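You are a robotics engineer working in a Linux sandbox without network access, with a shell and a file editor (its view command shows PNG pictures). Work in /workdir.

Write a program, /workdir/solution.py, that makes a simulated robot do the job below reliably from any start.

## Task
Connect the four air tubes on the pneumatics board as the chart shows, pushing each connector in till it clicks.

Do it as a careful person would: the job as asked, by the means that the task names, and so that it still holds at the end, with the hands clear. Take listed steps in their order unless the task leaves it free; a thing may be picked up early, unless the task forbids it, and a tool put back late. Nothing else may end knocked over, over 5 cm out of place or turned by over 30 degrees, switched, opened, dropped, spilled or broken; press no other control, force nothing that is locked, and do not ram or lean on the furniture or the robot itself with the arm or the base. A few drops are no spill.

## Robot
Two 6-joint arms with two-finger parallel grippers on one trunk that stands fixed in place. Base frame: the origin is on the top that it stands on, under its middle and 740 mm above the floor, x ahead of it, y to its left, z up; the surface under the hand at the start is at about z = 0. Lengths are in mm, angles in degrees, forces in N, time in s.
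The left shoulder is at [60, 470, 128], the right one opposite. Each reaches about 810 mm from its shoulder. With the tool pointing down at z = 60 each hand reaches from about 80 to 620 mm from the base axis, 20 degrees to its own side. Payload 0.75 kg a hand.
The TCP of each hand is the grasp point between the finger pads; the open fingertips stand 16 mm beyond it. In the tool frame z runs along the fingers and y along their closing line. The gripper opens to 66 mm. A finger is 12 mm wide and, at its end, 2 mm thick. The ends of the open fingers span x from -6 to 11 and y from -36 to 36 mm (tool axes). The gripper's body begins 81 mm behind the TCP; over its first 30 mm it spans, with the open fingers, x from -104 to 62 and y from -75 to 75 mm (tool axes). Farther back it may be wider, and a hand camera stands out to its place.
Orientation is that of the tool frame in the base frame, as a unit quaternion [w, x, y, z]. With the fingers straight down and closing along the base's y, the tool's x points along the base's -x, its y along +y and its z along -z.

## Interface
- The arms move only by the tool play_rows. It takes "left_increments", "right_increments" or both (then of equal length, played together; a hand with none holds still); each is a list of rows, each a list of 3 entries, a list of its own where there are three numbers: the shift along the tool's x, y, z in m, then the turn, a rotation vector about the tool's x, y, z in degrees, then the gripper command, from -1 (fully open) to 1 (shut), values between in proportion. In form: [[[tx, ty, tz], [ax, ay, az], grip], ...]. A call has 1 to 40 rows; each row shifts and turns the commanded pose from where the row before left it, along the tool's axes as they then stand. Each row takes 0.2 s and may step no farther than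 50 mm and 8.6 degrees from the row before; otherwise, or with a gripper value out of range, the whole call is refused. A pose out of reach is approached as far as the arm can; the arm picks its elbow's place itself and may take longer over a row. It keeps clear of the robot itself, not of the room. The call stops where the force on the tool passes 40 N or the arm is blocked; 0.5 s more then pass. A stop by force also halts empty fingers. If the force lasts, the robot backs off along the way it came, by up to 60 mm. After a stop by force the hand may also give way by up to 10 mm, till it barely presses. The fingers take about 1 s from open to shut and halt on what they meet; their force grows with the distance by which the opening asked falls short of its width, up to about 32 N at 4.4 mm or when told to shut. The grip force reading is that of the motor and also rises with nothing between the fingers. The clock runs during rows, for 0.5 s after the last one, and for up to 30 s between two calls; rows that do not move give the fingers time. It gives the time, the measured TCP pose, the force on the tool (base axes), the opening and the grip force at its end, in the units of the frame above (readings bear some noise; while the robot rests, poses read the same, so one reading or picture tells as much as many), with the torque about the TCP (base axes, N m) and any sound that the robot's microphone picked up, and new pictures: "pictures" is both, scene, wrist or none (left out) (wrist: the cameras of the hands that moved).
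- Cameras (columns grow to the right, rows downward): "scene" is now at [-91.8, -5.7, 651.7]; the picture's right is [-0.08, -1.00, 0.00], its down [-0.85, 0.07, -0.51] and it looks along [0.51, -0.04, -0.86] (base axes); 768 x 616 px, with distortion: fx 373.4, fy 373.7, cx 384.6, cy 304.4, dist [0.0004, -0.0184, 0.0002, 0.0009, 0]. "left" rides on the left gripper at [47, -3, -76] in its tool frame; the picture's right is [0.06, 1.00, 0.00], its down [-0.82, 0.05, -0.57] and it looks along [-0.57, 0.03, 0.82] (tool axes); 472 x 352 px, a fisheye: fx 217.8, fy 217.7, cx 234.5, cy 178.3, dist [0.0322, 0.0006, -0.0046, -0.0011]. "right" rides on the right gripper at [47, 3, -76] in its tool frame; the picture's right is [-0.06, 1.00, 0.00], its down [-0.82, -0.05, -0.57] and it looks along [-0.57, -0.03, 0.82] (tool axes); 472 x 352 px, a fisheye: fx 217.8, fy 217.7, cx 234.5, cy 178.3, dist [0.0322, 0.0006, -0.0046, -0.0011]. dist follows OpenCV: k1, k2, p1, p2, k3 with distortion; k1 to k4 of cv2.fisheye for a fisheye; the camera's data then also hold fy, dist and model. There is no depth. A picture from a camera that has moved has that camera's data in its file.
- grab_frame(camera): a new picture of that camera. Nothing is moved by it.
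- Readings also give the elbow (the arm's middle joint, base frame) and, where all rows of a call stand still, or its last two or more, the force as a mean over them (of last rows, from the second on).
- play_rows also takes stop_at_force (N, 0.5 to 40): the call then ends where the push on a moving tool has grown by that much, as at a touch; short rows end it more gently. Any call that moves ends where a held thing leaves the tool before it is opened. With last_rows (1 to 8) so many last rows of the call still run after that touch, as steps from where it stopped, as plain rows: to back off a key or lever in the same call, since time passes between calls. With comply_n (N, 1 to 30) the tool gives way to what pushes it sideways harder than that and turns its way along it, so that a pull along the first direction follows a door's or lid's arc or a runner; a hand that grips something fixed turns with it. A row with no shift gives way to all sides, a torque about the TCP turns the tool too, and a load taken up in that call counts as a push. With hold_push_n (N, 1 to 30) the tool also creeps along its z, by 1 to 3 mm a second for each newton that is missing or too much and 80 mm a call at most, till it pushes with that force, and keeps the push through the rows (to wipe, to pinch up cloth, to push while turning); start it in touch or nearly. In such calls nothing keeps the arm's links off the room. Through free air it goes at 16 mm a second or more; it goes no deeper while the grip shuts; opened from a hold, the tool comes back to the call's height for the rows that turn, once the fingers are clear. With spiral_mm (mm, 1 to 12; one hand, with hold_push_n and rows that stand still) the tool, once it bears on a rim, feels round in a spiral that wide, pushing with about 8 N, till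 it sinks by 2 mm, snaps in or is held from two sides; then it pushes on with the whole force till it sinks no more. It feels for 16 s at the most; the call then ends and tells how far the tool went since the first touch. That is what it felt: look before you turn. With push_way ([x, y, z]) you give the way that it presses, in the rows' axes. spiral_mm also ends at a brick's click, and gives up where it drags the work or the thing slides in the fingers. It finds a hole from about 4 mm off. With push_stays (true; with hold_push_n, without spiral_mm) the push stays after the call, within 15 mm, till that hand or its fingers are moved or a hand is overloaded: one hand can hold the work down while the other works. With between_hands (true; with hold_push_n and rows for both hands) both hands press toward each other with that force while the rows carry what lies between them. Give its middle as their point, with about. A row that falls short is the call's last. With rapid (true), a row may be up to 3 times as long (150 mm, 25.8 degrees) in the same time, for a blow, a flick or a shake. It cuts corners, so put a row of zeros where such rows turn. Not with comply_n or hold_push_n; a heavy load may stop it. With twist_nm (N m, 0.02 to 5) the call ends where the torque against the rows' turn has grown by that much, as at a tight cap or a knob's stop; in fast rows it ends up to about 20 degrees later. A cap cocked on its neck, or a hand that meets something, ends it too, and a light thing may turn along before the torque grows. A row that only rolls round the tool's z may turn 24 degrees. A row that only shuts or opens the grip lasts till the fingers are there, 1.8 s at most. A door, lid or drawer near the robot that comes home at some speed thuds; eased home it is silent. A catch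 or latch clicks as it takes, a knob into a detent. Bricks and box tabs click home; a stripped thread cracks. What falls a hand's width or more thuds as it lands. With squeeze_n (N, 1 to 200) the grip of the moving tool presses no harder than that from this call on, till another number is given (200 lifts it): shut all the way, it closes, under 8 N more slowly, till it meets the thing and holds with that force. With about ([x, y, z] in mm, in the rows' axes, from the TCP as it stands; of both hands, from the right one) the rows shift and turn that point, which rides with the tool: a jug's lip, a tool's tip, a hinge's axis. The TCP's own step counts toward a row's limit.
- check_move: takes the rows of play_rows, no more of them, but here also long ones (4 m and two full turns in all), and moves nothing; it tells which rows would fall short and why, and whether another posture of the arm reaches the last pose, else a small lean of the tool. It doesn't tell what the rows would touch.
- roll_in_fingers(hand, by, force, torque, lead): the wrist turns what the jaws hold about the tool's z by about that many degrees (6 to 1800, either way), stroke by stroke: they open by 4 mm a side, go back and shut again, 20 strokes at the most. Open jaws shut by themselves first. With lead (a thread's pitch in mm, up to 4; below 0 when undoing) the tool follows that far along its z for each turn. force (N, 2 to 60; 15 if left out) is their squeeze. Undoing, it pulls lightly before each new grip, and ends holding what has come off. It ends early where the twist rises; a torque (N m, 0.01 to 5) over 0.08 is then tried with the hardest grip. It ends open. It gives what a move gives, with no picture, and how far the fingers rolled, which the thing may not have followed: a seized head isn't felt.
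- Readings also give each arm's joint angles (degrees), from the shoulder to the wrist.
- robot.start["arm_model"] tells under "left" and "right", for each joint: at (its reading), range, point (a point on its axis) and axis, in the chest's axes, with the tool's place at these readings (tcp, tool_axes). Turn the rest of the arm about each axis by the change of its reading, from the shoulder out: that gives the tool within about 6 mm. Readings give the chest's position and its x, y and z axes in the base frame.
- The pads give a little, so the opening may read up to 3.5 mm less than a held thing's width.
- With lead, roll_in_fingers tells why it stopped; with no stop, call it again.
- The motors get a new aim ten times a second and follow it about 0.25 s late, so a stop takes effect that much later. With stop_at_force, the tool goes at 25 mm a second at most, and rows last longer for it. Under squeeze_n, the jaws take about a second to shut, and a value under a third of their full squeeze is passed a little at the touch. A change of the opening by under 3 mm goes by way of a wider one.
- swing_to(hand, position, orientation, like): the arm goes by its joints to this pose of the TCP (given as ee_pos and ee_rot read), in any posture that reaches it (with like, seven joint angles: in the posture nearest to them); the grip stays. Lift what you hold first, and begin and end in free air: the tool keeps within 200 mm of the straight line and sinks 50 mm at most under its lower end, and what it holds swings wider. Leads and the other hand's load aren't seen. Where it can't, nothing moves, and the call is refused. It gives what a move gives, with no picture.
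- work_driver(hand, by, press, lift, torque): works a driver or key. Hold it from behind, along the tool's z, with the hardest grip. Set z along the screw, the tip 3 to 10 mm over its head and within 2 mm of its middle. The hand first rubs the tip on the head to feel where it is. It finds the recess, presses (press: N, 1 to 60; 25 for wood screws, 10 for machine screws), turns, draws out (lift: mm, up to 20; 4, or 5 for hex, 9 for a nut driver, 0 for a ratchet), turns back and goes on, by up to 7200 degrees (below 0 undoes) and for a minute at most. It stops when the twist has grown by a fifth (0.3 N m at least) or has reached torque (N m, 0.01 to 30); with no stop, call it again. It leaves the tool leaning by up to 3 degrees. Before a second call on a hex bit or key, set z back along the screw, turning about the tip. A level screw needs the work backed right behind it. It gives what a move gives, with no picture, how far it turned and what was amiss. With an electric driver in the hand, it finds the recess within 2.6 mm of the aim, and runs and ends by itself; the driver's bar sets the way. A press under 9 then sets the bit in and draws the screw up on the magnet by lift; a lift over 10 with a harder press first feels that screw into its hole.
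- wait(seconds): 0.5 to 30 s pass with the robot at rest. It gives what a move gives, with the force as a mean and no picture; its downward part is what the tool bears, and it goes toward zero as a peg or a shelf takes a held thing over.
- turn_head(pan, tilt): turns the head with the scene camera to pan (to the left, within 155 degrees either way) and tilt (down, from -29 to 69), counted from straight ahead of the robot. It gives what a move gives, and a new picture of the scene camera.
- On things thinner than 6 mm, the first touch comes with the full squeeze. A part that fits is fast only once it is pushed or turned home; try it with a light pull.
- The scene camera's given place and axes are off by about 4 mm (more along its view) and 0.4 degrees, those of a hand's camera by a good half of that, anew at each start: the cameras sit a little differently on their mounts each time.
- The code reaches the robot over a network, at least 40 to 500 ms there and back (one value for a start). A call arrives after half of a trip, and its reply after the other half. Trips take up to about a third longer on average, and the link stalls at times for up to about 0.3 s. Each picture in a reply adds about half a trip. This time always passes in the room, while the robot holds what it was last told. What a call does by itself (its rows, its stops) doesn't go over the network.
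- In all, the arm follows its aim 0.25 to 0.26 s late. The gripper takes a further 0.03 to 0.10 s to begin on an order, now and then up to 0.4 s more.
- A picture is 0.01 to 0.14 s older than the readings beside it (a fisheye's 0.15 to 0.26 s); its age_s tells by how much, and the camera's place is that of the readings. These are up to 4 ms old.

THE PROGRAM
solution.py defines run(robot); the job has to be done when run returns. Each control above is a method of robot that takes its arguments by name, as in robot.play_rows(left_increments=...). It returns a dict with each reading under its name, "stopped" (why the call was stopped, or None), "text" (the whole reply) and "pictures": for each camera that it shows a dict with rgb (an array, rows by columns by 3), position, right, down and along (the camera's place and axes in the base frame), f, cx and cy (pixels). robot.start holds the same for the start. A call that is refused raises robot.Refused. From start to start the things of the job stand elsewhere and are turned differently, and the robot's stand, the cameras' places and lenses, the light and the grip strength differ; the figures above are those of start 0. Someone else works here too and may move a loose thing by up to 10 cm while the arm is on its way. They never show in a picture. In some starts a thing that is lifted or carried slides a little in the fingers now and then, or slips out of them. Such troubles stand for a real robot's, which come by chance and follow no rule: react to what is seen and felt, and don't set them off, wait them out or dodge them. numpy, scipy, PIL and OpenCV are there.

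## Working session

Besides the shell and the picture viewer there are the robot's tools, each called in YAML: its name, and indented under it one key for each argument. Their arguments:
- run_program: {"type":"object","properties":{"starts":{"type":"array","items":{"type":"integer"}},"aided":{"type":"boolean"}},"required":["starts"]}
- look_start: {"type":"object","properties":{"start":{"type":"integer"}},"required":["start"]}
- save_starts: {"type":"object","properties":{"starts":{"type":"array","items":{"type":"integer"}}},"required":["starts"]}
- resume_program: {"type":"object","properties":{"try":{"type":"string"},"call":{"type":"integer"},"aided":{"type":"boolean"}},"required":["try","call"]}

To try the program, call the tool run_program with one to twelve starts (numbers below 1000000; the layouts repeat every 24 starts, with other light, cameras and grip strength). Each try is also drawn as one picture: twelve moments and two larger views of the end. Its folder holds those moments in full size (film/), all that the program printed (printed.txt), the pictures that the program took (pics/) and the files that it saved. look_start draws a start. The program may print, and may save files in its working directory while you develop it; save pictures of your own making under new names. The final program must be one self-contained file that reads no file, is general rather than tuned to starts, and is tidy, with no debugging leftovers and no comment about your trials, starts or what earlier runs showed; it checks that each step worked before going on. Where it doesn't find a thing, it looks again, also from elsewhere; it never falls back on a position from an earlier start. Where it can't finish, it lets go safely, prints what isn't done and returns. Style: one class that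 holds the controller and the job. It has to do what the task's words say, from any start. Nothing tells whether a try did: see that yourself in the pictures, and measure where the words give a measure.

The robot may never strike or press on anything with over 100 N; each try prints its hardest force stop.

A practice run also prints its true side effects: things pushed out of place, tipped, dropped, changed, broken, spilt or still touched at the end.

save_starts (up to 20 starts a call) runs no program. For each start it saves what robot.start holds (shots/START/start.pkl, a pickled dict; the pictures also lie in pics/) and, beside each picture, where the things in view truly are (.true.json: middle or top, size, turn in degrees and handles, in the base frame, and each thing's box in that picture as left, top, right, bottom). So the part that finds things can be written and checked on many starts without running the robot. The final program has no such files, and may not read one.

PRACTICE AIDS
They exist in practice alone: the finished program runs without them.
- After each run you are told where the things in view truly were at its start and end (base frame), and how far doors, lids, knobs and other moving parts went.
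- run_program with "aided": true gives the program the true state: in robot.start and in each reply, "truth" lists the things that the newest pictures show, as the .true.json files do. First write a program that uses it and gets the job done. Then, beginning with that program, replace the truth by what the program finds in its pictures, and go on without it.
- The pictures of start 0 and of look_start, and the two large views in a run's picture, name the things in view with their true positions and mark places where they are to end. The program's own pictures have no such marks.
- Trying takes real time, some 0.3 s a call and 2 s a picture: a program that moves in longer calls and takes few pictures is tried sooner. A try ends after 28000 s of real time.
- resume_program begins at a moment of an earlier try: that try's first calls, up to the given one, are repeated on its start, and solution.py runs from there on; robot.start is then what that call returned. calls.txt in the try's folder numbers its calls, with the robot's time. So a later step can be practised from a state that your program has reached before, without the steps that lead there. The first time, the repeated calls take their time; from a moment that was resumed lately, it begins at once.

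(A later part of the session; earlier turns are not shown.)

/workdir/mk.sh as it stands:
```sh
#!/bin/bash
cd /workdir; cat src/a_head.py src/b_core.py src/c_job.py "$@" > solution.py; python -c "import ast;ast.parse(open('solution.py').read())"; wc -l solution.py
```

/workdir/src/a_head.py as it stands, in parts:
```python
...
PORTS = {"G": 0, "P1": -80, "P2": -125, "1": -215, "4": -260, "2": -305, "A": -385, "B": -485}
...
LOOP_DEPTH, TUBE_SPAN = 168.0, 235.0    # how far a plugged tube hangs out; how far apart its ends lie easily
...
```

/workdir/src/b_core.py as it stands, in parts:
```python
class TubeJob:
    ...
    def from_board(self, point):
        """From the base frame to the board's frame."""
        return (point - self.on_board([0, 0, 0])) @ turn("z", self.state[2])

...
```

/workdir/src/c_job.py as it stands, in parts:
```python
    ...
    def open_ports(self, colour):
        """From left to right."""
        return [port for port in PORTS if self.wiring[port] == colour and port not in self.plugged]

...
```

```bash
cd /workdir && sed -n 1,420p src/c_job.py
```

```text
    # ------------------------------------------------------------------ what an arm can do

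    def strain(self, hand, place, axes):
        """How awkward a pose of the TCP is; infinite if it is out of reach or the hand would touch something."""
        joints = self.joints_for(hand, place, axes)
        if joints is None:
            return np.inf
        wrist = place - HAND_LENGTH * axes[:, 2]
        elbow = SHOULDERS[hand] + turn("z", MIRROR[hand] * joints[0]) @ turn("y", joints[1]) @ (UPPER_ARM[2] * UP)
        body = self.from_board(place + HAND_BODY @ axes.T)
        gaps = np.maximum(OBSTACLES[:, None, 0] - body, body - OBSTACLES[:, None, 1]).max(axis=2)
        before_chart = CHART_FOOT + body[:, 2] * np.tan(np.radians(CHART_LEAN)) - body[:, 0]
        from_trunk = np.linalg.norm(np.linspace(elbow, wrist, 8)[:, :2] - TRUNK, axis=1)
        margins = np.array([(REACH - 16.0 - np.linalg.norm(wrist - SHOULDERS[hand])) / 35.0,
                            (63.0 - joints[1]) / 6.0, (170.0 - joints[2]) / 6.0, (125.0 - abs(joints[3])) / 20.0,
                            (joints[4] - 8.0) / 8.0, (120.0 - joints[4]) / 6.0, (165.0 - abs(joints[5])) / 10.0,
                            (self.from_board(elbow)[1] - WALL - 70.0) / 15.0, (from_trunk.min() - 88.0) / 15.0,
                            (gaps.min() - 6.0) / 8.0, (body[:, 2].min() - 20.0) / 12.0,
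                            (before_chart.min() - 15.0) / 10.0, (body[:, 1].min() - WALL - 30.0) / 10.0])
        if margins.min() < -0.4:
            return np.inf
        return 2.0 * np.exp(-margins).sum() + 8.0 * ramp(margins.min(), 0.15, -0.4)

    @staticmethod
    def grip_of(tilt, back=0.0):
        """How a connector sits in fingers that took it from the table with this tilt, so far behind its middle."""
        axes = attitude(0.0, tilt)
        drop = BODY[2] + (FINGERTIPS @ axes[2]).min()
        centre = np.array([2.5, 0.0, (drop - 2.5 * axes[2, 0]) / axes[2, 2]]) + (2.0 + back) * axes[0]
        return dict(tilt=tilt, back=back, centre=centre)

    @staticmethod
    def holding_pose(grip, centre, yaw, roll=0.0):
        """The pose of the TCP that puts a connector held this way level at a centre, heading along yaw."""
        axes = attitude(yaw, grip["tilt"], roll)
        return centre - axes @ grip["centre"], axes

    def plugging_pose(self, grip, tip, roll):
        return self.holding_pose(grip, tip - STEM[1] * self.inward(), self.state[2], roll)

    def table_cost(self, hand, grip, centre, yaw):
        """The strain of taking a connector from this place on the table, or of laying it there."""
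        place, axes = self.holding_pose(grip, centre, yaw)
        to_rail = OBSTACLES[0, 0, 0] - self.from_board(place + FINGERTIPS @ axes.T)[:, 0].max()
        return (max(self.strain(hand, place + height * UP, axes) for height in (0.0, 65.0))
                + 4.0 * ramp(to_rail, 2.0, -8.0) + abs(grip["tilt"] - TILTS[0]) / 25.0)

    def plug_cost(self, hand, grip, port):
        """The least strain of plugging into a port, and the roll about the port's axis that gives it."""
        def cost(roll):
            tips = [self.mouth(port) + depth * self.inward() for depth in (SEAT_DEPTH, -40.0)]
            return max(self.strain(hand, *self.plugging_pose(grip, tip, roll)) for tip in tips) + (roll / 30.0) ** 2

        least, roll = min((cost(roll), roll) for roll in ROLLS)
        lever = abs(self.mouth(port) - SHOULDERS[hand])[1]      # the waist gives way under a push on a long lever
        return least + 6.0 * ramp(lever, 440.0, 590.0), roll

    # ------------------------------------------------------------------ choosing the next step

    def open_ports(self, colour):
        """From left to right."""
        return [port for port in PORTS if self.wiring[port] == colour and port not in self.plugged]

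    def clutter(self, view, colour, centre, yaw):
        """How much of other tubes the scene view shows where the fingers would stand, from 0 to 1."""
        axes = turn("z", yaw)
        points = lattice(centre, axes[:, 0], np.arange(-26.0, 20.0, 2.0), axes[:, 1], np.arange(-16.0, 16.1, 2.0))
        paint = sample(view, self.foreign(view, colour), points) * (self.from_board(points)[..., 0] < -8.0)
        return ramp(paint.mean(), 0.01, 0.12)

    def under_loop(self, point, colour):
        """Whether a point lies where the tube of this colour hangs once it is plugged, or close to it."""
        x, y, _ = self.from_board(point)
        left, right = [PORTS[port] for port in PORTS if self.wiring[port] == colour]
        return x > -LOOP_DEPTH - 20.0 and right - 22.0 < y < left + 22.0

    def under_plugged(self, point):
        return any(self.under_loop(point, colour) for colour in COLOURS if not self.open_ports(colour))

    def in_the_way(self, connector, colour):
        """Whether a loose connector would get under the tube of another colour, or be dragged right through it."""
        x, y, _ = self.from_board(connector["centre"])
        goal = min((PORTS[port] for port in self.open_ports(connector["colour"])), key=lambda goal: abs(goal - y))
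        between = [min(y, goal) < PORTS[port] < max(y, goal) for port in PORTS if self.wiring[port] == colour]
        return self.under_loop(connector["centre"], colour) or (x > -LOOP_DEPTH - 20.0 and all(between))

    def best_order(self, loose):
        """The order of the tubes that leaves the fewest connectors in the way; a tube once begun comes first."""
        def cost(order):
            total = 0.0
            for place, colour in enumerate(order):
                ports = self.open_ports(colour)
                way = abs(np.mean([one["centre"][1] - self.mouth(port)[1] for one in loose[colour] for port in ports]))
                total += place * (way / 4000.0 + 10.0 * (len(ports) == 1))
                total += sum(self.in_the_way(one, colour) for later in order[place + 1:] for one in loose[later])
            return total

        return min(permutations(colour for colour in loose if loose[colour]), key=cost)

    def plug_costs(self, port):
        """For each hand and tilt, the strain of plugging into a port."""
        return {(hand, tilt): self.plug_cost(hand, self.grip_of(tilt), port)[0]
                for hand in self.calibrated for tilt in TILTS}

    def failures(self, step):
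        """What speaks against a step because it, or another one with that connector, went wrong before."""
        def likeness(other):
            same_grip = all(other["grip"][key] == step["grip"][key] for key in ("tilt", "back"))
            return 0.7 + 0.7 * (other["hand"] == step["hand"]) * (1.0 + 2.0 * same_grip) + 0.7 * (
                other["grip"]["back"] == step["grip"]["back"])

        return sum(likeness(other) for other in self.troubles if other["colour"] == step["colour"]
                   and np.linalg.norm(other["centre"] - step["centre"]) < 20.0)

    def best_step(self, view, connector, port, aside=False):
        """The least awkward way to take a connector to a port or, with aside, to lay it down somewhere else."""
        colour, centre, yaw = connector["colour"], connector["centre"], connector["yaw"]
        plugs, steps = self.plug_costs(port), []
        for back in (0.0, BEHIND_COLLAR):
            crowded = self.clutter(view, colour, centre - back * turn("z", yaw)[:, 0], yaw)
            for (hand, tilt), plug in plugs.items():
                step = dict(connector, port=port, hand=hand, grip=self.grip_of(tilt, back))
                cost = 3.0 * crowded + self.table_cost(hand, step["grip"], centre, yaw) + self.failures(step)
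                steps.append(dict(step, aside=True, cost=cost + 4.5 + min(plugs.values()) + back / 10.0))
                if not aside and not back:
                    steps.append(dict(step, aside=False, cost=cost + plug))
        return min(steps, key=lambda step: step["cost"])

    def tangling(self, connector, port, other):
        """What it costs to plug one end of a tube first: it may cross the other end, twist the tube or drag it."""
        mine, others = [(one["centre"] - 90.0 * turn("z", one["yaw"])[:, 0])[1] for one in (connector, other)]
        outward = 1.0 if port == self.open_ports(connector["colour"])[0] else -1.0
        away = other["centre"] - self.mouth(port)
        dragged = self.mouth(port) + away * min(1.0, TUBE_SPAN / np.linalg.norm(away))
        return (3.0 * ramp(away[1] * np.sign(connector["centre"][1] - other["centre"][1]), -20.0, 40.0)
                + 1.0 * (outward * (mine - others) < 0.0)
                + 3.0 * (self.under_plugged(dragged) and not self.under_plugged(other["centre"])))

    def steps_for(self, view, connectors):
        """The steps that the ends of one tube allow, each with a cost that includes the other end's."""
        ports = self.open_ports(connectors[0]["colour"])
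        steps = {(rank, port): self.best_step(view, connector, port)
                 for rank, connector in enumerate(connectors[:3]) for port in ports}
        for (rank, port), step in steps.items():
            cost = step["cost"] + 6.0 * max(0.0, 0.85 - step["score"]) + 4.0 * (rank >= len(ports))
            for (other_rank, other_port), other in steps.items():
                if other_rank == (0 if rank else 1) and other_port != port:
                    cost += 0.8 * min(other["cost"], 12.0) + self.tangling(step, port, other)
            yield dict(step, cost=cost)

    def plan(self, view, found):
        """The next step: to lay aside what is in the way of the next tube, else to take an end of that tube."""
        loose = {colour: connectors[:len(self.open_ports(colour))] for colour, connectors in found.items()}
        self.order = self.best_order(loose)
        for place, colour in enumerate(self.order):
            steps = [self.best_step(view, one, self.open_ports(later)[0], aside=True)
                     for later in self.order[place + 1:] for one in loose[later]
                     if self.in_the_way(one, colour) and self.shifted.count(later) < 4]
            for choice in (steps, self.steps_for(view, found[colour])):
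                step = min(choice, key=lambda step: step["cost"], default=None)
                if step and step["cost"] < 30.0:
                    return step
        return None

    def free_spot(self, hand, view, found, trapped=False):
        """A clear place where a hand can lay the held connector down, and from which it can be plugged later.

        With another tube trapped in the fingers, the place is nearby and no farther from the board.
        """
        colour, yaw, here = self.held["colour"], self.state[2], self.held_at(self.pose(hand))[0] * [1, 1, 0]
        anchors = [self.mouth(port) for port in self.plugged if self.wiring[port] == colour]
        earlier = self.order[:self.order.index(colour)]
        ends = sorted(found[colour][:2], key=lambda one: np.linalg.norm(one["centre"] - self.held["origin"]))
        plugs = [(other, self.grip_of(tilt), cost) for (other, tilt), cost in self.plug_costs(self.held["port"]).items()
                 if cost < np.inf and tilt in TILTS[:2]]

        def at_least(spot):
            cost = 5.0 * self.clutter(view, colour, spot, yaw) + np.linalg.norm(spot - here) / 70.0
            cost += 1.5 * self.under_plugged(spot) + 10.0 * any(np.linalg.norm(spot - at) > 250.0 for at in anchors)
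            cost += 12.0 * any(self.in_the_way(dict(colour=colour, centre=spot + 15.0 * self.inward()), other)
                               for other in earlier)
            for other in ends[1:2 - len(anchors)]:      # keep to this side of the tube's other leg
                left = turn("z", np.clip(other["yaw"], -30.0, 30.0))[:, 1]
                side = np.sign((self.held["origin"] - other["centre"]) @ left)
                cost += 5.0 * ramp(side * (spot - other["centre"]) @ left, 45.0, 20.0)
            return cost + 30.0 * trapped * ((spot - here) @ self.inward() < -5.0 or np.linalg.norm(spot - here) > 60.0)

        best = (np.inf, here + BODY[2] * UP)
        spots = [self.on_board([x, y, BODY[2]]) for x in range(-225, -59, 20) for y in range(-500, 61, 15)]
        for cost, spot in sorted(((at_least(spot), spot) for spot in spots), key=lambda pair: pair[0]):
            if cost < best[0]:
                cost += self.table_cost(hand, self.held, spot, yaw)
            if cost < best[0]:
                cost += min([plug + self.table_cost(other, grip, spot, yaw) for other, grip, plug in plugs] + [15.0])
                best = min(best, (cost, spot), key=lambda pair: pair[0])
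        return best[1]

    # ------------------------------------------------------------------ picking up and laying down

    def touch_down(self, hand, place, axes):
        """Lowers the hand to a pose and a little beyond, till it rests lightly on something."""
        forces = []

        def resting(track):
            forces.append(self.reply[hand + "_wrist_force"][2])
            steps = np.diff(track, prepend=track[0] - 0.8)
            excess = forces[-1] - np.median([force for force, step in zip(forces, steps) if step > 1.0] or [4.0])
            return track[-1] > 6.0 or excess > 9.0 or (excess > 2.8 and steps[-1] < 0.6)

        self.creep(hand, lambda depth: (place - depth * UP, axes), lambda: place[2] - self.pose(hand)[0][2],
                   2.6, resting)

    def look_again(self, views, connector):
        seen = self.fit_loose(views, connector)
        if seen["score"] < 0.35 or abs(wrap(seen["yaw"] - connector["yaw"])) > 30.0:
            raise Setback(f"the {connector['colour']} connector is not seen plainly")
        return seen

    def locate(self, hand, connector, grip):
        """Finds a connector again with the hand camera, from one side and from straight behind."""
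        self.opening[hand] = PICK_OPENING
        place, axes = self.holding_pose(grip, connector["centre"], connector["yaw"])
        lookouts = [place - axes @ [14.0 + grip["back"], side, 73.0] for side in (-40.0, 40.0)]
        self.move(hand, (min(lookouts, key=lambda at: self.strain(hand, at, axes)), axes), pictures="wrist")
        views = [self.look(hand)]
        found = [other for other in self.find_connectors(views[0], connector["colour"], connector["centre"])
                 if np.linalg.norm(other["centre"] - connector["centre"]) < 30.0
                 and self.table_cost(hand, grip, other["centre"], other["yaw"]) < np.inf]
        if not found:
            raise Setback(f"the {connector['colour']} connector is not where it was seen")
        connector = min(found, key=lambda other: np.linalg.norm(other["centre"] - connector["centre"]))
        place, axes = self.holding_pose(grip, connector["centre"], connector["yaw"])
        self.move(hand, (place + 55.0 * UP, axes), (place + 28.0 * UP, axes), step=15.0, pictures="wrist")
        views.append(self.look(hand))
        ray = (views[0]["origin"] - connector["centre"]) / (views[0]["origin"] - connector["centre"])[2]
        centre = max((connector["centre"] + height * ray for height in np.arange(-8.0, 20.0)),
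                     key=lambda centre: self.lies_along(views[1], connector["colour"], centre, connector["yaw"]))
        return self.look_again(views, dict(connector, centre=centre))

    def stand_over(self, hand, connector, grip):
        """Sets the open fingers down to both sides of a connector; gives how it lies between them."""
        for _ in range(3):
            place, axes = self.holding_pose(grip, connector["centre"], connector["yaw"])
            self.move(hand, (place + 12.0 * UP, axes), step=8.0)
            self.touch_down(hand, place - (connector["centre"][2] - BODY[2]) * UP, axes)
            stands, axes = self.pose(hand)
            view, floor = self.look(hand), (stands + FINGERTIPS @ axes.T)[:, 2].min()
            ray, height = view["origin"] - connector["centre"], connector["centre"][2] - floor
            if floor < 3.5 and min(height, connector["centre"][2]) < BODY[2] + 3.0:     # both are on the table
                connector = dict(connector, centre=connector["centre"] + ray * (BODY[2] - height) / ray[2])
            connector = self.look_again([view], connector)
            ahead, aside, _ = (connector["centre"] - stands - axes @ grip["centre"]) @ turn("z", connector["yaw"])
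            if -3.5 < ahead < 4.5 and abs(aside) < 4.5:
                return dict(grip, tilt=grip["tilt"] - connector["pitch"], origin=connector["centre"],
                            centre=(connector["centre"] - stands) @ axes * [1, 0, 1])
            self.move(hand, (stands + 22.0 * UP, axes), step=10.0)
        raise Setback("the fingers did not get round the connector")

    def crowding(self, hand, colour, half_width):
        """The share of the gap between the fingertips in which another tube shows."""
        view, (place, axes) = self.look(hand), self.pose(hand)
        gap = lattice(place + 13.0 * axes[:, 2], axes[:, 0], np.arange(-4.0, 13.0),
                      axes[:, 1], np.linspace(-half_width, half_width, 15))
        others = cv2.morphologyEx(self.foreign(view, colour) * view["usable"], cv2.MORPH_OPEN, np.ones((5, 5)))
        return sample(view, others, gap).mean()

    def pick(self, step):
        """Takes a connector from the table; true if another tube is trapped in the fingers with it."""
        hand, colour = step["hand"], step["colour"]
        grip = self.stand_over(hand, self.locate(hand, step, step["grip"]), step["grip"])
        crowded = self.crowding(hand, colour, 11.0) > 0.05
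        self.held = dict(grip, colour=colour, port=step["port"])
        self.set_opening(hand, 0.0)
        self.check_hold(hand)
        if crowded:
            place, axes = self.pose(hand)
            self.move(hand, (place + 35.0 * UP, axes), step=10.0, pictures="wrist")
            self.check_hold(hand)
        return crowded and self.crowding(hand, colour, 4.5) > 0.12

    def holds(self, hand):
        return self.held is not None and (1.2 if self.held["back"] else 9.0) < self.width(hand) < 13.5

    def check_hold(self, hand):
        if not self.holds(hand):
            raise Setback(f"the {hand} fingers do not hold the connector (opening {self.width(hand):.1f})")

    def held_at(self, pose, grip=None):
        """Centre and axis of the held connector when the TCP has this pose."""
        grip = grip or self.held
        return pose[0] + pose[1] @ grip["centre"], pose[1] @ attitude(0.0, grip["tilt"])[0]

    def tip(self, pose):
        centre, axis = self.held_at(pose)
        return centre + STEM[1] * axis

    def fit_held(self, hand, view, mouth):
        """Measures how the connector sits in the fingers, before the mouth of a port."""
        self.check_hold(hand)
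        view = self.without(view, [cylinder(view, mouth, self.inward(), (0.0, 5.0, RING_RADIUS + 1.0))])
        pose = self.pose(hand)

        def grip(guess):
            return dict(self.held, centre=self.held["centre"] + guess[:3] @ attitude(0.0, self.held["tilt"]),
                        tilt=self.held["tilt"] + 4.0 * guess[3])

        guess, score, _ = self.fit_body([view], self.held["colour"], lambda guess: self.held_at(pose, grip(guess)),
                                        np.array([2.5, 5.0, 2.5, 4.0]))
        if score < 0.35:
            raise Setback("the connector is not seen in the fingers")
        self.held = grip(guess)

    def carry(self, hand, place, axes, height, pictures="none"):
        """Takes the held connector to a pose at this height of the TCP."""
        start, start_axes = self.pose(hand)
        self.move(hand, (start * [1, 1, 0] + height * UP, start_axes), (place * [1, 1, 0] + height * UP, axes),
                  step=15.0)
        self.check_hold(hand)
        self.move(hand, (place, axes), step=12.0, pictures=pictures)

    def lay_down(self, hand, spot):
        place, axes = self.holding_pose(self.held, spot, self.state[2])
        far = np.linalg.norm(place - self.pose(hand)[0]) > 80.0
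        self.carry(hand, place + 12.0 * UP, axes, 90.0 if far else max(45.0, self.pose(hand)[0][2]))
        self.touch_down(hand, place, axes)
        self.let_go(hand)

    def relax(self, hand, pictures="none"):
        """Stops pressing."""
        self.move(hand, self.pose(hand), step=10.0, pictures=pictures, free=False)

    def let_go(self, hand):
        """Opens the fingers and draws them away, back and upward."""
        self.relax(hand)
        self.set_opening(hand, max(PICK_OPENING, self.opening[hand] or self.width(hand) + 6.0))
        self.held = None
        place, axes = self.pose(hand)
        clear = place - 20.0 * axes[:, 2] + 10.0 * UP
        self.move(hand, (clear, axes), (clear + max(0.0, 130.0 - clear[2]) * UP, axes), step=15.0)

    # ------------------------------------------------------------------ plugging

    def without(self, view, outlines):
        """The view with these outlines marked as not usable."""
        hidden = np.zeros_like(view["usable"])
        for outline in outlines:
            cv2.fillConvexPoly(hidden, cv2.convexHull(np.round(outline).astype(np.int32)), 1.0)
        return dict(view, usable=view["usable"] * (1.0 - cv2.dilate(hidden, np.ones((3, 3)))))

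    def fit_ring(self, hand, view, mouth, reach):
        """The middle of the blue ring, found within reach of a point and in the same upright plane."""
        centre, axis = self.held_at(self.pose(hand))
        view = self.without(view, [cylinder(view, centre, axis, part) for part in (BODY, STEM, TUBE)])
        board = turn("z", self.state[2])
        steps = np.arange(-reach - 9.0, reach + 9.1, 0.25)
        points = lattice(mouth, board[:, 1], steps, UP, steps)
        ray = (mouth - view["origin"]) @ board
        slant = -RING_DEPTH / 2 * ray[1:] / ray[0]
        across = np.stack(np.meshgrid(*2 * [np.arange(-9.0, 9.1, 0.25)], indexing="ij"), axis=-1)
        ring = np.float32(ramp(np.linalg.norm(across - slant, axis=-1) - RING_RADIUS, 0.9, -0.5)
                          * ramp(np.linalg.norm(across, axis=-1) - BORE_RADIUS, -0.7, 0.7))
        usable, blue = sample(view, view["usable"], points), sample(view, view["blue"], points)
        match = (cv2.matchTemplate(np.float32(2.0 * usable * blue), ring, cv2.TM_CCORR)
                 - cv2.matchTemplate(usable, ring ** 2, cv2.TM_CCORR)) / (ring ** 2).sum()
        if match.max() < 0.12:
            raise Setback("the port is not seen")
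        side, height = 0.25 * np.array(np.unravel_index(match.argmax(), match.shape)) - reach
        return mouth + side * board[:, 1] + height * UP

    def sight_mouth(self, hand, view, mouth, reach):
        """The point nearest to the expected mouth on the line of sight to its ring."""
        ray = self.fit_ring(hand, view, mouth, reach) - view["origin"]
        return view["origin"] + ray * (ray @ (mouth - view["origin"])) / (ray @ ray)

    def line_up(self, hand, mouth, roll):
        """With the tip some way before a port, measures the connector and the mouth again."""
        view = self.look(hand)
        mouth = self.sight_mouth(hand, view, mouth, 14.0)
        self.fit_held(hand, view, mouth)
        if self.strain(hand, *self.plugging_pose(self.held, mouth, roll)) == np.inf:
            raise Setback("the connector has turned too far in the fingers")
        self.move(hand, self.plugging_pose(self.held, mouth - 15.0 * self.inward(), roll), step=8.0, pictures="wrist")
        return self.sight_mouth(hand, self.look(hand), mouth, 6.0)

    def depth(self, hand, mouth):
        return (self.tip(self.pose(hand)) - mouth) @ self.inward()

    def pressing(self, hand, force):
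        """The change of the commanded joint angles that pushes the tip inward with this force."""
        slope = derivative(lambda joints: self.tip(self.true_pose(hand, joints, self.state)), self.read_joints(hand))
        return SOFTNESS * np.degrees(slope.T @ self.inward()) * force / 1000.0

    def pushes(self, hand, line, roll, lead, most):
        """Pushes the tip along a line till it clicks, harder where it does not go on; yields force and depths."""
        inward, track, force = self.inward(), [self.depth(hand, line)], 6.0
        while not self.clicked and force <= most and len(track) < 25:
            pose = self.plugging_pose(self.held, line + track[-1] * inward, roll)
            command = self.goal_joints(hand, *pose, self.read_joints(hand)) + lead + self.pressing(hand, force)
            if np.linalg.norm(forward(hand, command)[0] - self.read_pose(hand)[0]) > LONGEST_LEAD:
                return
            self.play(hand, self.rows_to(hand, command, 4.0))
            track.append(self.depth(hand, line))
            if track[-1] > track[0] + 2.0 and force < 15.0:     # the bore leads the way now
                line = line + 0.5 * (self.tip(self.pose(hand)) - track[-1] * inward - line)
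            yield force, track
            force += 2.5 if track[-1] - track[-2] < 1.2 else 0.0

    def insert(self, hand, aim, roll, doubt):
        """Steers the tip to the aim and pushes, no harder than the grip bears; true if it got into the bore.

        The mouth may lie beyond the aim by the doubt.
        """
        self.clicked, seal = False, np.inf
        lead = self.creep(hand, lambda depth: self.plugging_pose(self.held, aim + depth * self.inward(), roll),
                          lambda: self.depth(hand, aim), 2.0,
                          lambda track: track[-1] > doubt or (len(track) > 5 and track[-1] - track[-5] < 2.4))
        for force, track in self.pushes(hand, aim, roll, lead, PUSH_FORCE):
            seal = min(seal, track[-1]) if force > 15.0 else seal
            if len(track) > 3 and track[-1] - track[-4] < 0.45 and track[-1] < 2.5 * doubt:
```

```bash
cd /workdir && sed -n 420,640p src/c_job.py; cat dev/dbg.py; cat dev/t4.py; cat dev/l.sh
```

```text
            if len(track) > 3 and track[-1] - track[-4] < 0.45 and track[-1] < 2.5 * doubt:
                return self.clicked
            if track[-1] > min(seal + 6.0, SEAT_DEPTH + 3.0 * doubt):       # the fingers slide
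                break
        if not self.clicked:
            self.relax(hand, "wrist")
            self.fit_held(hand, self.look(hand), aim)
        return self.clicked or self.depth(hand, aim) > 4.5

    def push_home(self, hand, tip, roll):
        """Grips the tube behind a connector that sticks in its port, and pushes on the collar till it clicks."""
        self.held = dict(self.held, **self.grip_of(self.held["tilt"], BEHIND_COLLAR))
        self.move(hand, self.plugging_pose(self.held, tip - 3.0 * self.inward(), roll), step=6.0)
        self.move(hand, self.plugging_pose(self.held, tip, roll), step=6.0)
        self.set_opening(hand, 0.0)
        self.check_hold(hand)
        self.clicked = False
        for _, track in self.pushes(hand, self.tip(self.pose(hand)), roll, self.lag[hand], HOME_FORCE):
            if track[-1] > 20.0:
                break
        if not self.clicked:
            self.let_go(hand)
            raise Setback("the connector is in its port but did not click")

    def secure(self, hand, port):
        """Tries a connector that has clicked with a light pull, and lets go of it."""
        self.relax(hand)
        seated, joints = self.depth(hand, self.mouth(port)), self.read_joints(hand)
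        pull = joints + self.lag[hand] + self.pressing(hand, -PULL_FORCE)
        self.play(hand, self.rows_to(hand, pull, 4.0) + self.still(hand, 2))
        if self.depth(hand, self.mouth(port)) < seated - 6.0:
            raise Setback(f"the connector came out of port {port} again")
        self.plugged.add(port)
        self.learn(lambda state: self.tip(self.true_pose(hand, joints, state))
                   - self.on_board([SEAT_DEPTH, PORTS[port], PORT_HEIGHT], state), 4.0 if self.held["back"] else 1.5)
        self.let_go(hand)
        self.note(f"{self.wiring[port]} connector clicked into port {port}")

    def plug(self, hand, port):
        cost, roll = self.plug_cost(hand, self.held, port)
        if cost == np.inf:
            raise Setback(f"port {port} is out of reach with this grip")
        mouth, inward, doubt = self.mouth(port), self.inward(), 4.0
        self.carry(hand, *self.plugging_pose(self.held, mouth - 36.0 * inward, roll), 90.0, pictures="wrist")
        for offset in SEARCH:
            mouth = self.line_up(hand, mouth, roll)
            if self.insert(hand, mouth + turn("z", self.state[2]) @ offset, roll, doubt):
                break
            mouth, doubt = mouth + (self.depth(hand, mouth) - 0.3) * inward, 2.0    # the tip stands on the rim
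            mouth = self.fit_ring(hand, self.look(hand), mouth, 6.0)
            self.back_out(hand)
            self.move(hand, self.plugging_pose(self.held, mouth - 32.0 * inward, roll), step=8.0, pictures="wrist")
        else:
            raise Setback(f"the connector did not go into port {port}")
        if not self.clicked:
            tip = self.held_at(self.pose(hand))[0] + STEM[1] * inward
            self.set_opening(hand, PICK_OPENING)
            self.push_home(hand, tip, roll)
        self.secure(hand, port)

    def replug(self, hand, port, tilt):
        """Pushes home a connector that was found sticking in its port."""
        grip, board = self.grip_of(tilt, BEHIND_COLLAR), turn("z", self.state[2])
        tip, roll = self.mouth(port) + 9.0 * self.inward(), self.plug_cost(hand, self.grip_of(tilt), port)[1]
        place, axes = self.plugging_pose(grip, tip, roll)
        self.opening[hand] = PICK_OPENING
        self.move(hand, (place + 80.0 * UP, axes), (place - 25.0 * axes[:, 2], axes), step=20.0, pictures="wrist")
        view = self.look(hand)

        def fit(side):
            return self.fit_body([view], self.wiring[port],
                                 lambda change: (tip + board @ (change + [-STEM[1], side, 0.0]), self.inward()),
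                                 np.array([0.3, 0.1, 0.8])) + (side,)

        change, score, _, side = max(map(fit, (-6.0, 0.0, 6.0)), key=lambda result: result[1])
        if score < 0.35:
            raise Setback(f"no connector is seen in port {port}")
        self.held = dict(grip, colour=self.wiring[port], port=port, origin=tip)
        self.push_home(hand, tip + board @ (change + [0.0, side, 0.0]), roll)
        self.secure(hand, port)

    def back_out(self, hand):
        """Draws the held connector's tip straight back, clear of the ports."""
        for _ in range(6):
            place, axes = self.pose(hand)
            if self.from_board(self.tip((place, axes)))[0] < -12.0:
                return
            self.move(hand, (place - 12.0 * self.inward(), axes), step=5.0, free=False)

    # ------------------------------------------------------------------ the job

    def survey(self):
        """Finds the board and reads the chart, turning the head if need be."""
        pan, tilt = self.reply["head pan, tilt"]
        for left, down in [(0, 0), (0, -10), (-15, -5), (12, -5), (0, -20)]:
            if left or down:
                self.reply = self.robot.turn_head(pan=pan + left, tilt=tilt + down)
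            view = self.look("scene")
            if self.find_board(view) and self.read_chart(view):
                return True
        return False

    def calibrate(self, hand, rise):
        """Shows the ports to a hand camera from several sides, to learn the errors of that arm."""
        sightings = []
        for x, y, z, yaw, tilt in LOOKOUTS[hand]:
            pose = self.on_board([x, y, z + rise]), attitude(self.state[2] + yaw, tilt)
            if self.strain(hand, *pose) < np.inf:
                self.move(hand, pose, pictures="wrist")
                sightings.append((self.look(hand), self.read_joints(hand)))
        if sightings:
            self.learn_mount(hand, [view for view, _ in sightings])
        for view, joints in sorted(sightings, key=lambda sighting: -len(self.ring_spots(sighting[0]))):
            if self.sight_rail(hand, view, joints):
                self.calibrated.add(hand)

    def park(self, hand):
        self.move(hand, self.true_pose(hand, inverse(hand, *self.home[hand]), self.state), step=40.0)

    def attempt(self, hand, action, lay_down=None):
        """Runs an action and parks the hand; after a setback it lays down or lets go of what it has first."""
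        try:
            action()
            self.park(hand)
            return True
        except (Setback, self.robot.Refused) as setback:
            self.note(str(setback))
        for first in (True, False, False):
            try:
                if first and lay_down and self.holds(hand):
                    self.back_out(hand)
                    lay_down()
                else:
                    self.let_go(hand)
                self.park(hand)
                break
            except (Setback, self.robot.Refused) as setback:
                self.note(str(setback))
        return False

    def seated(self, view, port):
        """How plainly the scene view shows the right connector at a port, from 0 to 1."""
        board = turn("z", self.state[2])
        points = lattice(self.mouth(port), board[:, 0], np.arange(-26.0, -3.0, 2.0), board[:, 1], np.arange(-8.0, 8.1))
        return sample(view, view[self.wiring[port]], points).max(axis=1).mean()

    def search(self, hand, found):
        """Looks over the table with a hand camera, for the connectors that the scene view does not show."""
        for y in np.arange(60.0, -500.0, -135.0):
            pose = self.on_board([-90.0, y, 170.0]), attitude(self.state[2], 15.0)
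            if self.strain(hand, *pose) < np.inf:
                self.move(hand, pose, pictures="wrist")
                view = self.look(hand)
                for colour, known in found.items():
                    for one in self.find_connectors(view, colour) if len(known) < len(self.open_ports(colour)) else []:
                        if all(np.linalg.norm(one["centre"] - other["centre"]) > 25.0 for other in known):
                            known.append(one)

    def take(self, step, view, found):
        """Picks a connector up, and plugs it or lays it down at a better place."""
        hand, colour = step["hand"], step["colour"]
        trapped = self.pick(step)
        shallow = (step["grip"]["centre"] - self.held["centre"]) @ attitude(0.0, step["grip"]["tilt"])[2] > 4.5
        if step["aside"] or trapped or (shallow and self.shifted.count(colour) < 5):
            self.shifted.append(colour)
            self.lay_down(hand, self.free_spot(hand, view, found, trapped))
            self.note(f"{colour} connector laid down at a better place")
        else:
            self.plug(hand, step["port"])

    def advance(self, view):
        """Takes one connector a step further; false if there is nothing more to try."""
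        for port in PORTS:
            if port not in self.plugged and self.seated(view, port) > 0.48 and self.pushed.count(port) < 3:
                plugs = self.plug_costs(port)
                hand, tilt = min(plugs, key=lambda way: plugs[way] + abs(way[1] - TILTS[self.pushed.count(port)]) / 5.0)
                self.pushed.append(port)
                self.attempt(hand, lambda: self.replug(hand, port, tilt))
                return True
        found = {colour: self.find_connectors(view, colour) for colour in COLOURS if self.open_ports(colour)}
        for hand in sorted(self.calibrated, reverse=True):
            if not all(found.values()):
                self.attempt(hand, lambda: self.search(hand, found))
        step = self.plan(view, found)
        if step and not self.attempt(step["hand"], lambda: self.take(step, view, found),
                                     lambda: self.lay_down(step["hand"], self.free_spot(step["hand"], view, found))):
            self.troubles.append(step)
        return step is not None

    def run(self):
        if not self.survey():
            print("Not done: the board or its chart was not found, so no tube is connected.")
            return
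        for hand in HANDS:
            for rise in (0.0, 40.0):
                if hand not in self.calibrated:
                    self.attempt(hand, lambda: self.calibrate(hand, rise))
        steps_left, idle = MOST_STEPS if self.calibrated else 0, 0
        while True:
            view = self.look("scene")
            self.plugged = {port for port in self.plugged if self.seated(view, port) > 0.35}
            if len(self.plugged) == len(PORTS) or steps_left == 0 or idle == 3:
                break
            steps_left, idle = steps_left - 1, 0 if self.advance(view) else idle + 1
            self.reply = self.robot.wait(seconds=0.5)
        missing = [f"{colour} at {port}" for port, colour in self.wiring.items() if port not in self.plugged]
        print("Not done: " + ", ".join(missing) if missing else "All four tubes are connected.")


def run(robot):
    TubeJob(robot).run()


import pickle, time, traceback, inspect
np.set_printoptions(suppress=True, linewidth=200, precision=1)
class Dbg(TubeJob):
    def __init__(s, robot):
        s.out = open('out.txt', 'w', buffering=1); s.rec = []; s.truth = robot.start.get('truth'); s.plays = []
        super().__init__(robot)
    def log(s, *a): print('%6.1f' % s.reply['t'], *a, file=s.out)
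    def note(s, text): s.log('NOTE', text); super().note(text)
    def snap(s): return {k: pickle.loads(pickle.dumps(v)) for k, v in s.__dict__.items() if k not in ('robot', 'out', 'rec', 'reply', 'truth', 'plays', 'play')}
    def force(s, hand): return np.array(s.reply[hand + '_wrist_force'])
    def play(s, hand, rows, pictures='none', **o):
        try: super().play(hand, rows, pictures, **o)
        finally:
            if s.reply.get('truth'): s.truth = s.reply['truth']
            if s.reply.get('heard'): s.log('   heard', s.reply['heard'])
            st = [f.function for f in inspect.stack(0)[1:5]]
            s.plays.append((s.reply['t'], hand, st, inverse(hand, *s.aim[hand]), s.read_joints(hand), s.force(hand), s.lag[hand].copy(), s.heading[hand].copy(), s.width(hand)))
    def look(s, camera):
        v = super().look(camera); tag = inspect.stack(0)[1].function
        if tag != 'crowding' or s.opening[camera] == 0: s.rec.append(dict(tag=tag, camera=camera, reply={k: x for k, x in s.reply.items() if k != 'text'}, snap=s.snap()))
        return v
    def conn(s, colour, near):
        T = s.truth or []; T = T['things'] if isinstance(T, dict) else T
        T = [t for t in T if t['name'] == colour + ' connector']
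        if not T: return ''
        t = min(T, key=lambda t: np.linalg.norm(np.array(t['centre']) - near)); return 'TRUE%s y%d t%d' % (np.array(t['centre']) - near, wrap(t['yaw'] + 90), t['tilt'])
    def sight_rail(s, hand, view, joints):
        n = super().sight_rail(hand, view, joints); s.log('rail', hand, n, len(s.ring_spots(view)), s.state[:3], *s.arm_errors(hand, s.state)); return n
    def learn_mount(s, hand, views):
        m = s.mount[hand][0].copy(); super().learn_mount(hand, views); s.log('mount', hand, s.mount[hand][0] - m)
    def plan(s, view, found):
        p = super().plan(view, found)
        if p: s.log('#%d PLAN' % (len(s.rec) - 1), p['colour'], p['centre'][:2], 'yaw %d sc %.2f clut %.2f cost %.1f' % (p['yaw'], p['score'], s.clutter(view, p['colour'], p['centre'], p['yaw']), p['cost']), p['port'], p['hand'], p['grip']['tilt'], 'TUBE' * bool(p['grip']['back']), 'ASIDE' * p['aside'], ''.join(c[:3] for c in s.order))
        return p
    def look_again(s, views, c):
        r = super().look_again(views, c); s.log(' #%d again%d' % (len(s.rec) - 1, len(views)), r['centre'], r['centre'] - c['centre'], 'yaw %d->%d p%d sc %.2f cov %.2f' % (c['yaw'], r['yaw'], r['pitch'], r['score'], r['covered']), s.conn(c['colour'], r['centre'] + 4 * turn('z', r['yaw'])[:, 0])); return r
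    def touch_down(s, hand, place, axes):
        n = len(s.plays); super().touch_down(hand, place, axes); s.log('  touch', s.pose(hand)[0] - place, len(s.plays) - n, 'F%d' % s.force(hand)[2])
    def seated(s, view, port):
        r = super().seated(view, port)
        if (r < 0.5) == (port in s.plugged): s.log('  seated', port, '%.2f' % r)
        return r
    def free_spot(s, *a):
        r = super().free_spot(*a); s.log('  spot', r); return r
    def crowding(s, *a):
        r = super().crowding(*a); s.log('  crowding %.3f' % r); return r
    def fit_body(s, *a):
        r = super().fit_body(*a); s.lastfit = r; return r
    def fit_held(s, hand, view, mouth):
        h = s.held
        try: super().fit_held(hand, view, mouth)
        finally:
            c, a = s.held_at(s.pose(hand))
            s.log(' #%d held' % (len(s.rec) - 1), h['centre'], '->', s.held['centre'], 'tilt %.0f->%.0f sc %.2f w %.1f' % (h['tilt'], s.held['tilt'], s.lastfit[1], s.width(hand)), 't%d' % (90 + np.degrees(np.arcsin(a[2]))), s.conn(h['colour'], c + 4 * a))
    def fit_ring(s, hand, view, mouth, reach):
        r = super().fit_ring(hand, view, mouth, reach); s.log(' #%d ring' % (len(s.rec) - 1), r - mouth, 'tip-ring', s.tip(s.pose(hand)) - r); return r
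    trace = []
    def depth(s, hand, mouth):
        d = super().depth(hand, mouth); s.trace = s.trace + [(*(s.tip(s.pose(hand)) - mouth), s.force(hand)[0])]; return d
    def tr(s): return ' '.join('%.1f(%.0f)' % (t[0], -t[3]) + ('[%.1f,%.1f]' % t[1:3] if k % 4 == 0 else '') for k, t in enumerate(s.trace) if t[0] > -7)
    def insert(s, *a):
        s.trace = []; r = super().insert(*a); s.log('  insert roll', a[2], r, s.clicked, s.tr()); return r
    def push_home(s, *a):
        s.trace = []
        try: super().push_home(*a)
        finally: s.log('  home', s.clicked, s.tr())
    def secure(s, *a):
        s.trace = []
        try: super().secure(*a)
        finally: s.log('  pull', s.tr())
    def save(s): pickle.dump(s.rec, open('rec.pkl', 'wb')); pickle.dump(s.plays, open('plays.pkl', 'wb'))


def run(robot):
    job = Dbg(robot)
    try: job.run()
    except Exception: traceback.print_exc(file=job.out); raise
    finally: job.save()
import sys; sys.path.insert(0,'dev')
from t1 import *
for s in range(24):
    r=Rob(); r.start=pickle.load(open(f'shots/{s}/start.pkl','rb')); j=TubeJob(r); j.survey(); j.calibrated={'left','right'}
    v=j.look('scene'); t0=time.time()
    found={c:j.find_connectors(v,c) for c in COLOURS}
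    p=j.plan(v,found); t1=time.time(); o=''
    if p['aside']:
        j.held=dict(p['grip'],colour=p['colour'],port=p['port'],origin=p['centre']); pose=j.holding_pose(j.held,p['centre'],p['yaw']); j.pose=lambda h:pose
        o=np.round(j.from_board(j.free_spot(p['hand'],v,found))[:2])
    print(s,np.round(j.state[:2]),' '.join(c[:3] for c in j.order),'|',p['colour'],np.round(j.from_board(p['centre'])[:2]),'%d'%p['yaw'],p['port'],p['hand'],p['grip']['tilt'],p['grip']['back'],'%.1f'%p['cost'],o,'%.1f %.1fs'%(t1-t0,time.time()-t1))
#!/bin/bash
# l.sh run from to [pattern]
awk -v a=$2 -v b=$3 '$1>=a && $1<=b' runs/$1*/out.txt | grep -E "${4:-.}" | sed -E 's/ +/ /g; s/\[ /[/g; s/ \]/]/g; s/; the commanded.*//; s/the force on the tool changed by as much as was asked/SNAG/' | cut -c1-${W:-210}
```

```bash
cd /workdir && ./mk.sh && python dev/t4.py; ls shots/19 shots/19/pics
```

```text
1284 solution.py
0 [419. 107.] yel bla red blu | blue [-70. -65.] 9 P2 left 30.0 0.0 6.0 [-125. -110.] 0.8 0.6s
1 [417. 106.] yel bla red blu | blue [-109.  -29.] -28 P2 left 30.0 0.0 6.3 [-125. -125.] 0.6 0.6s
2 [381. 101.] yel bla red blu | blue [-120.  -11.] -34 P2 left 30.0 0.0 5.4 [-205.   25.] 0.9 0.6s
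3 [469.  55.] yel bla red blu | blue [-48.   6.] 11 P2 left 30.0 0.0 5.8 [-205.  -20.] 0.6 0.5s
4 [379. 108.] bla red yel blu | black [-102. -306.] 22 4 right 30.0 0.0 1.9  0.8 0.0s
5 [423. 102.] yel bla red blu | red [-59. -81.] 13 2 right 30.0 0.0 6.0 [-145. -110.] 0.8 0.5s
6 [429.  99.] yel bla red blu | blue [-128.    4.] 29 P2 left 30.0 0.0 5.5 [-205.  -50.] 0.7 0.5s
7 [417. 109.] yel red blu bla | blue [-101.  -51.] 11 P2 left 30.0 0.0 5.7 [-105. -110.] 0.6 0.5s
8 [430.  99.] yel bla red blu | blue [-81. -50.] 4 P2 left 30.0 0.0 5.8 [-125. -110.] 0.5 0.4s
9 [429. 100.] yel bla red blu | blue [-93. -37.] 14 P2 left 30.0 0.0 5.5 [-205.  -65.] 0.4 0.5s
10 [423.  46.] yel bla red blu | red [-38. -94.] -25 2 left 38.0 0.0 7.6 [-205.  -20.] 0.6 0.4s
11 [425. 102.] yel bla red blu | blue [-155.  -63.] -29 P2 left 30.0 0.0 6.5 [-205.  -35.] 0.6 0.4s
12 [426. 106.] yel bla red blu | blue [-124.  -54.] -24 P2 left 30.0 0.0 6.1 [-205.  -20.] 0.4 0.4s
13 [429.  98.] yel bla red blu | blue [-84.   9.] 22 P2 left 30.0 0.0 5.5 [-205.  -35.] 0.6 0.4s
14 [421. 103.] yel bla red blu | blue [-41. -68.] 28 P2 right 30.0 0.0 6.3 [ -65. -110.] 0.6 0.4s
15 [419. 108.] yel red bla blu | blue [-119.  -91.] 24 P2 right 30.0 0.0 5.8 [-125. -125.] 0.4 0.5s
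16 [415. 103.] yel bla red blu | blue [-76. -39.] -7 P2 left 30.0 0.0 5.4 [-205.  -20.] 0.5 0.4s
17 [424. 100.] yel bla red blu | blue [-110.  -26.] 2 P2 left 30.0 0.0 5.5 [-125. -110.] 0.5 0.6s
18 [426. 109.] yel bla red blu | blue [-122.  -81.] 32 P2 right 30.0 0.0 5.8 [-125. -110.] 0.9 0.6s
19 [463.  54.] yel bla red blu | blue [-73. -12.] -15 P2 left 30.0 0.0 5.4 [-205.  -20.] 0.4 0.5s
20 [459.  60.] yel bla red blu | blue [-146.  -61.] 0 P2 right 30.0 0.0 5.4 [-205.  -65.] 0.3 0.4s
21 [371.  65.] yel bla red blu | blue [-115.  -80.] 29 P2 right 30.0 0.0 5.1 [-125. -110.] 0.7 0.5s
22 [370. 103.] yel bla red blu | blue [-65. -13.] -15 P2 left 30.0 0.0 6.4 [-125. -140.] 0.6 0.5s
23 [434. 109.] yel bla red blu | blue [-187. -101.] 0 P2 left 30.0 0.0 5.8 [-165. -110.] 0.5 0.4s
shots/19:
pics
start.pkl

shots/19/pics:
000_left.json
000_left.png
000_left.true.json
000_right.json
000_right.png
000_right.true.json
000_scene.json
000_scene.png
000_scene.true.json
```

View /workdir/shots/0/pics/000_scene.png

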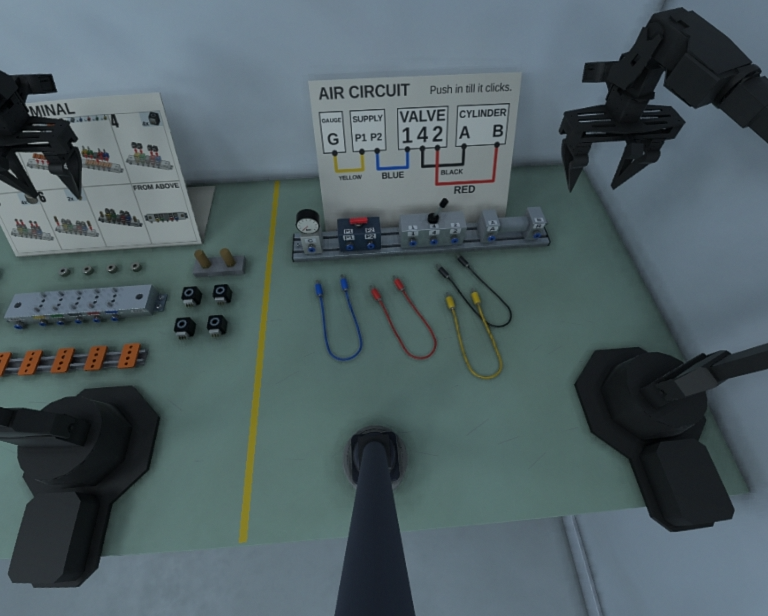

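```bash
cd /workdir && python - <<'E'
p='src/c_job.py'; s=open(p).read()
s=s.replace('''        earlier = self.order[:self.order.index(colour)]
        ends =''','''        earlier = self.order[:self.order.index(colour)]
        paths = [[PORTS[port] for port in self.open_ports(other)]
                 + [self.from_board(one["centre"])[1] for one in found[other][:len(self.open_ports(other))]]
                 for other in earlier]
        ends =''')
s=s.replace('''            for other in ends[1:2 - len(anchors)]: ''','''            x, y, _ = self.from_board(spot)
            cost += 2.5 * any(x > -LOOP_DEPTH - 30.0 and min(path) < y < max(path) for path in paths)
            for other in ends[1:2 - len(anchors)]: ''')
open(p,'w').write(s)
E
./mk.sh && python dev/t4.py | cut -c1-130
```

```text
1289 solution.py
0 [419. 107.] yel bla red blu | blue [-70. -65.] 9 P2 left 30.0 0.0 6.0 [-205.  -95.] 0.6 0.5s
1 [417. 106.] yel bla red blu | blue [-109.  -29.] -28 P2 left 30.0 0.0 6.3 [-205.  -65.] 0.5 0.5s
2 [381. 101.] yel bla red blu | blue [-120.  -11.] -34 P2 left 30.0 0.0 5.4 [-205.   25.] 0.8 0.4s
3 [469.  55.] yel bla red blu | blue [-48.   6.] 11 P2 left 30.0 0.0 5.8 [-205.  -20.] 0.4 0.4s
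4 [379. 108.] bla red yel blu | black [-102. -306.] 22 4 right 30.0 0.0 1.9  0.7 0.0s
5 [423. 102.] yel bla red blu | red [-59. -81.] 13 2 right 30.0 0.0 6.0 [-205. -125.] 0.6 0.4s
6 [429.  99.] yel bla red blu | blue [-128.    4.] 29 P2 left 30.0 0.0 5.5 [-205.  -50.] 0.5 0.4s
7 [417. 109.] yel red blu bla | blue [-101.  -51.] 11 P2 left 30.0 0.0 5.7 [-205.  -80.] 0.4 0.4s
8 [430.  99.] yel bla red blu | blue [-81. -50.] 4 P2 left 30.0 0.0 5.8 [-205.  -80.] 0.4 0.4s
9 [429. 100.] yel bla red blu | blue [-93. -37.] 14 P2 left 30.0 0.0 5.5 [-205.  -65.] 0.4 0.5s
10 [423.  46.] yel bla red blu | red [-38. -94.] -25 2 left 38.0 0.0 7.6 [-205.  -20.] 0.6 0.5s
11 [425. 102.] yel bla red blu | blue [-155.  -63.] -29 P2 left 30.0 0.0 6.5 [-205.  -35.] 0.5 0.6s
12 [426. 106.] yel bla red blu | blue [-124.  -54.] -24 P2 left 30.0 0.0 6.1 [-205.  -20.] 0.5 0.5s
13 [429.  98.] yel bla red blu | blue [-84.   9.] 22 P2 left 30.0 0.0 5.5 [-205.  -35.] 0.9 0.5s
14 [421. 103.] yel bla red blu | blue [-41. -68.] 28 P2 right 30.0 0.0 6.3 [-205. -155.] 0.8 0.5s
15 [419. 108.] yel red bla blu | blue [-119.  -91.] 24 P2 right 30.0 0.0 5.8 [-205. -125.] 0.5 0.6s
16 [415. 103.] yel bla red blu | blue [-76. -39.] -7 P2 left 30.0 0.0 5.4 [-205.  -20.] 0.6 0.5s
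17 [424. 100.] yel bla red blu | blue [-110.  -26.] 2 P2 left 30.0 0.0 5.5 [-205.  -65.] 0.5 0.5s
18 [426. 109.] yel bla red blu | blue [-122.  -81.] 32 P2 right 30.0 0.0 5.8 [-205. -125.] 0.9 0.5s
19 [463.  54.] yel bla red blu | blue [-73. -12.] -15 P2 left 30.0 0.0 5.4 [-205.  -20.] 0.5 0.6s
20 [459.  60.] yel bla red blu | blue [-146.  -61.] 0 P2 right 30.0 0.0 5.4 [-205.  -65.] 0.6 0.5s
21 [371.  65.] yel bla red blu | blue [-115.  -80.] 29 P2 right 30.0 0.0 5.1 [-205. -185.] 0.9 0.5s
22 [370. 103.] yel bla red blu | blue [-65. -13.] -15 P2 left 30.0 0.0 6.4 [-205.  -50.] 0.8 0.6s
23 [434. 109.] yel bla red blu | blue [-187. -101.] 0 P2 left 30.0 0.0 5.8 [-205.  -80.] 0.7 0.5s
```

```bash
cd /workdir && ./mk.sh dev/dbg.py && nproc
```

```text
1369 solution.py
2
```

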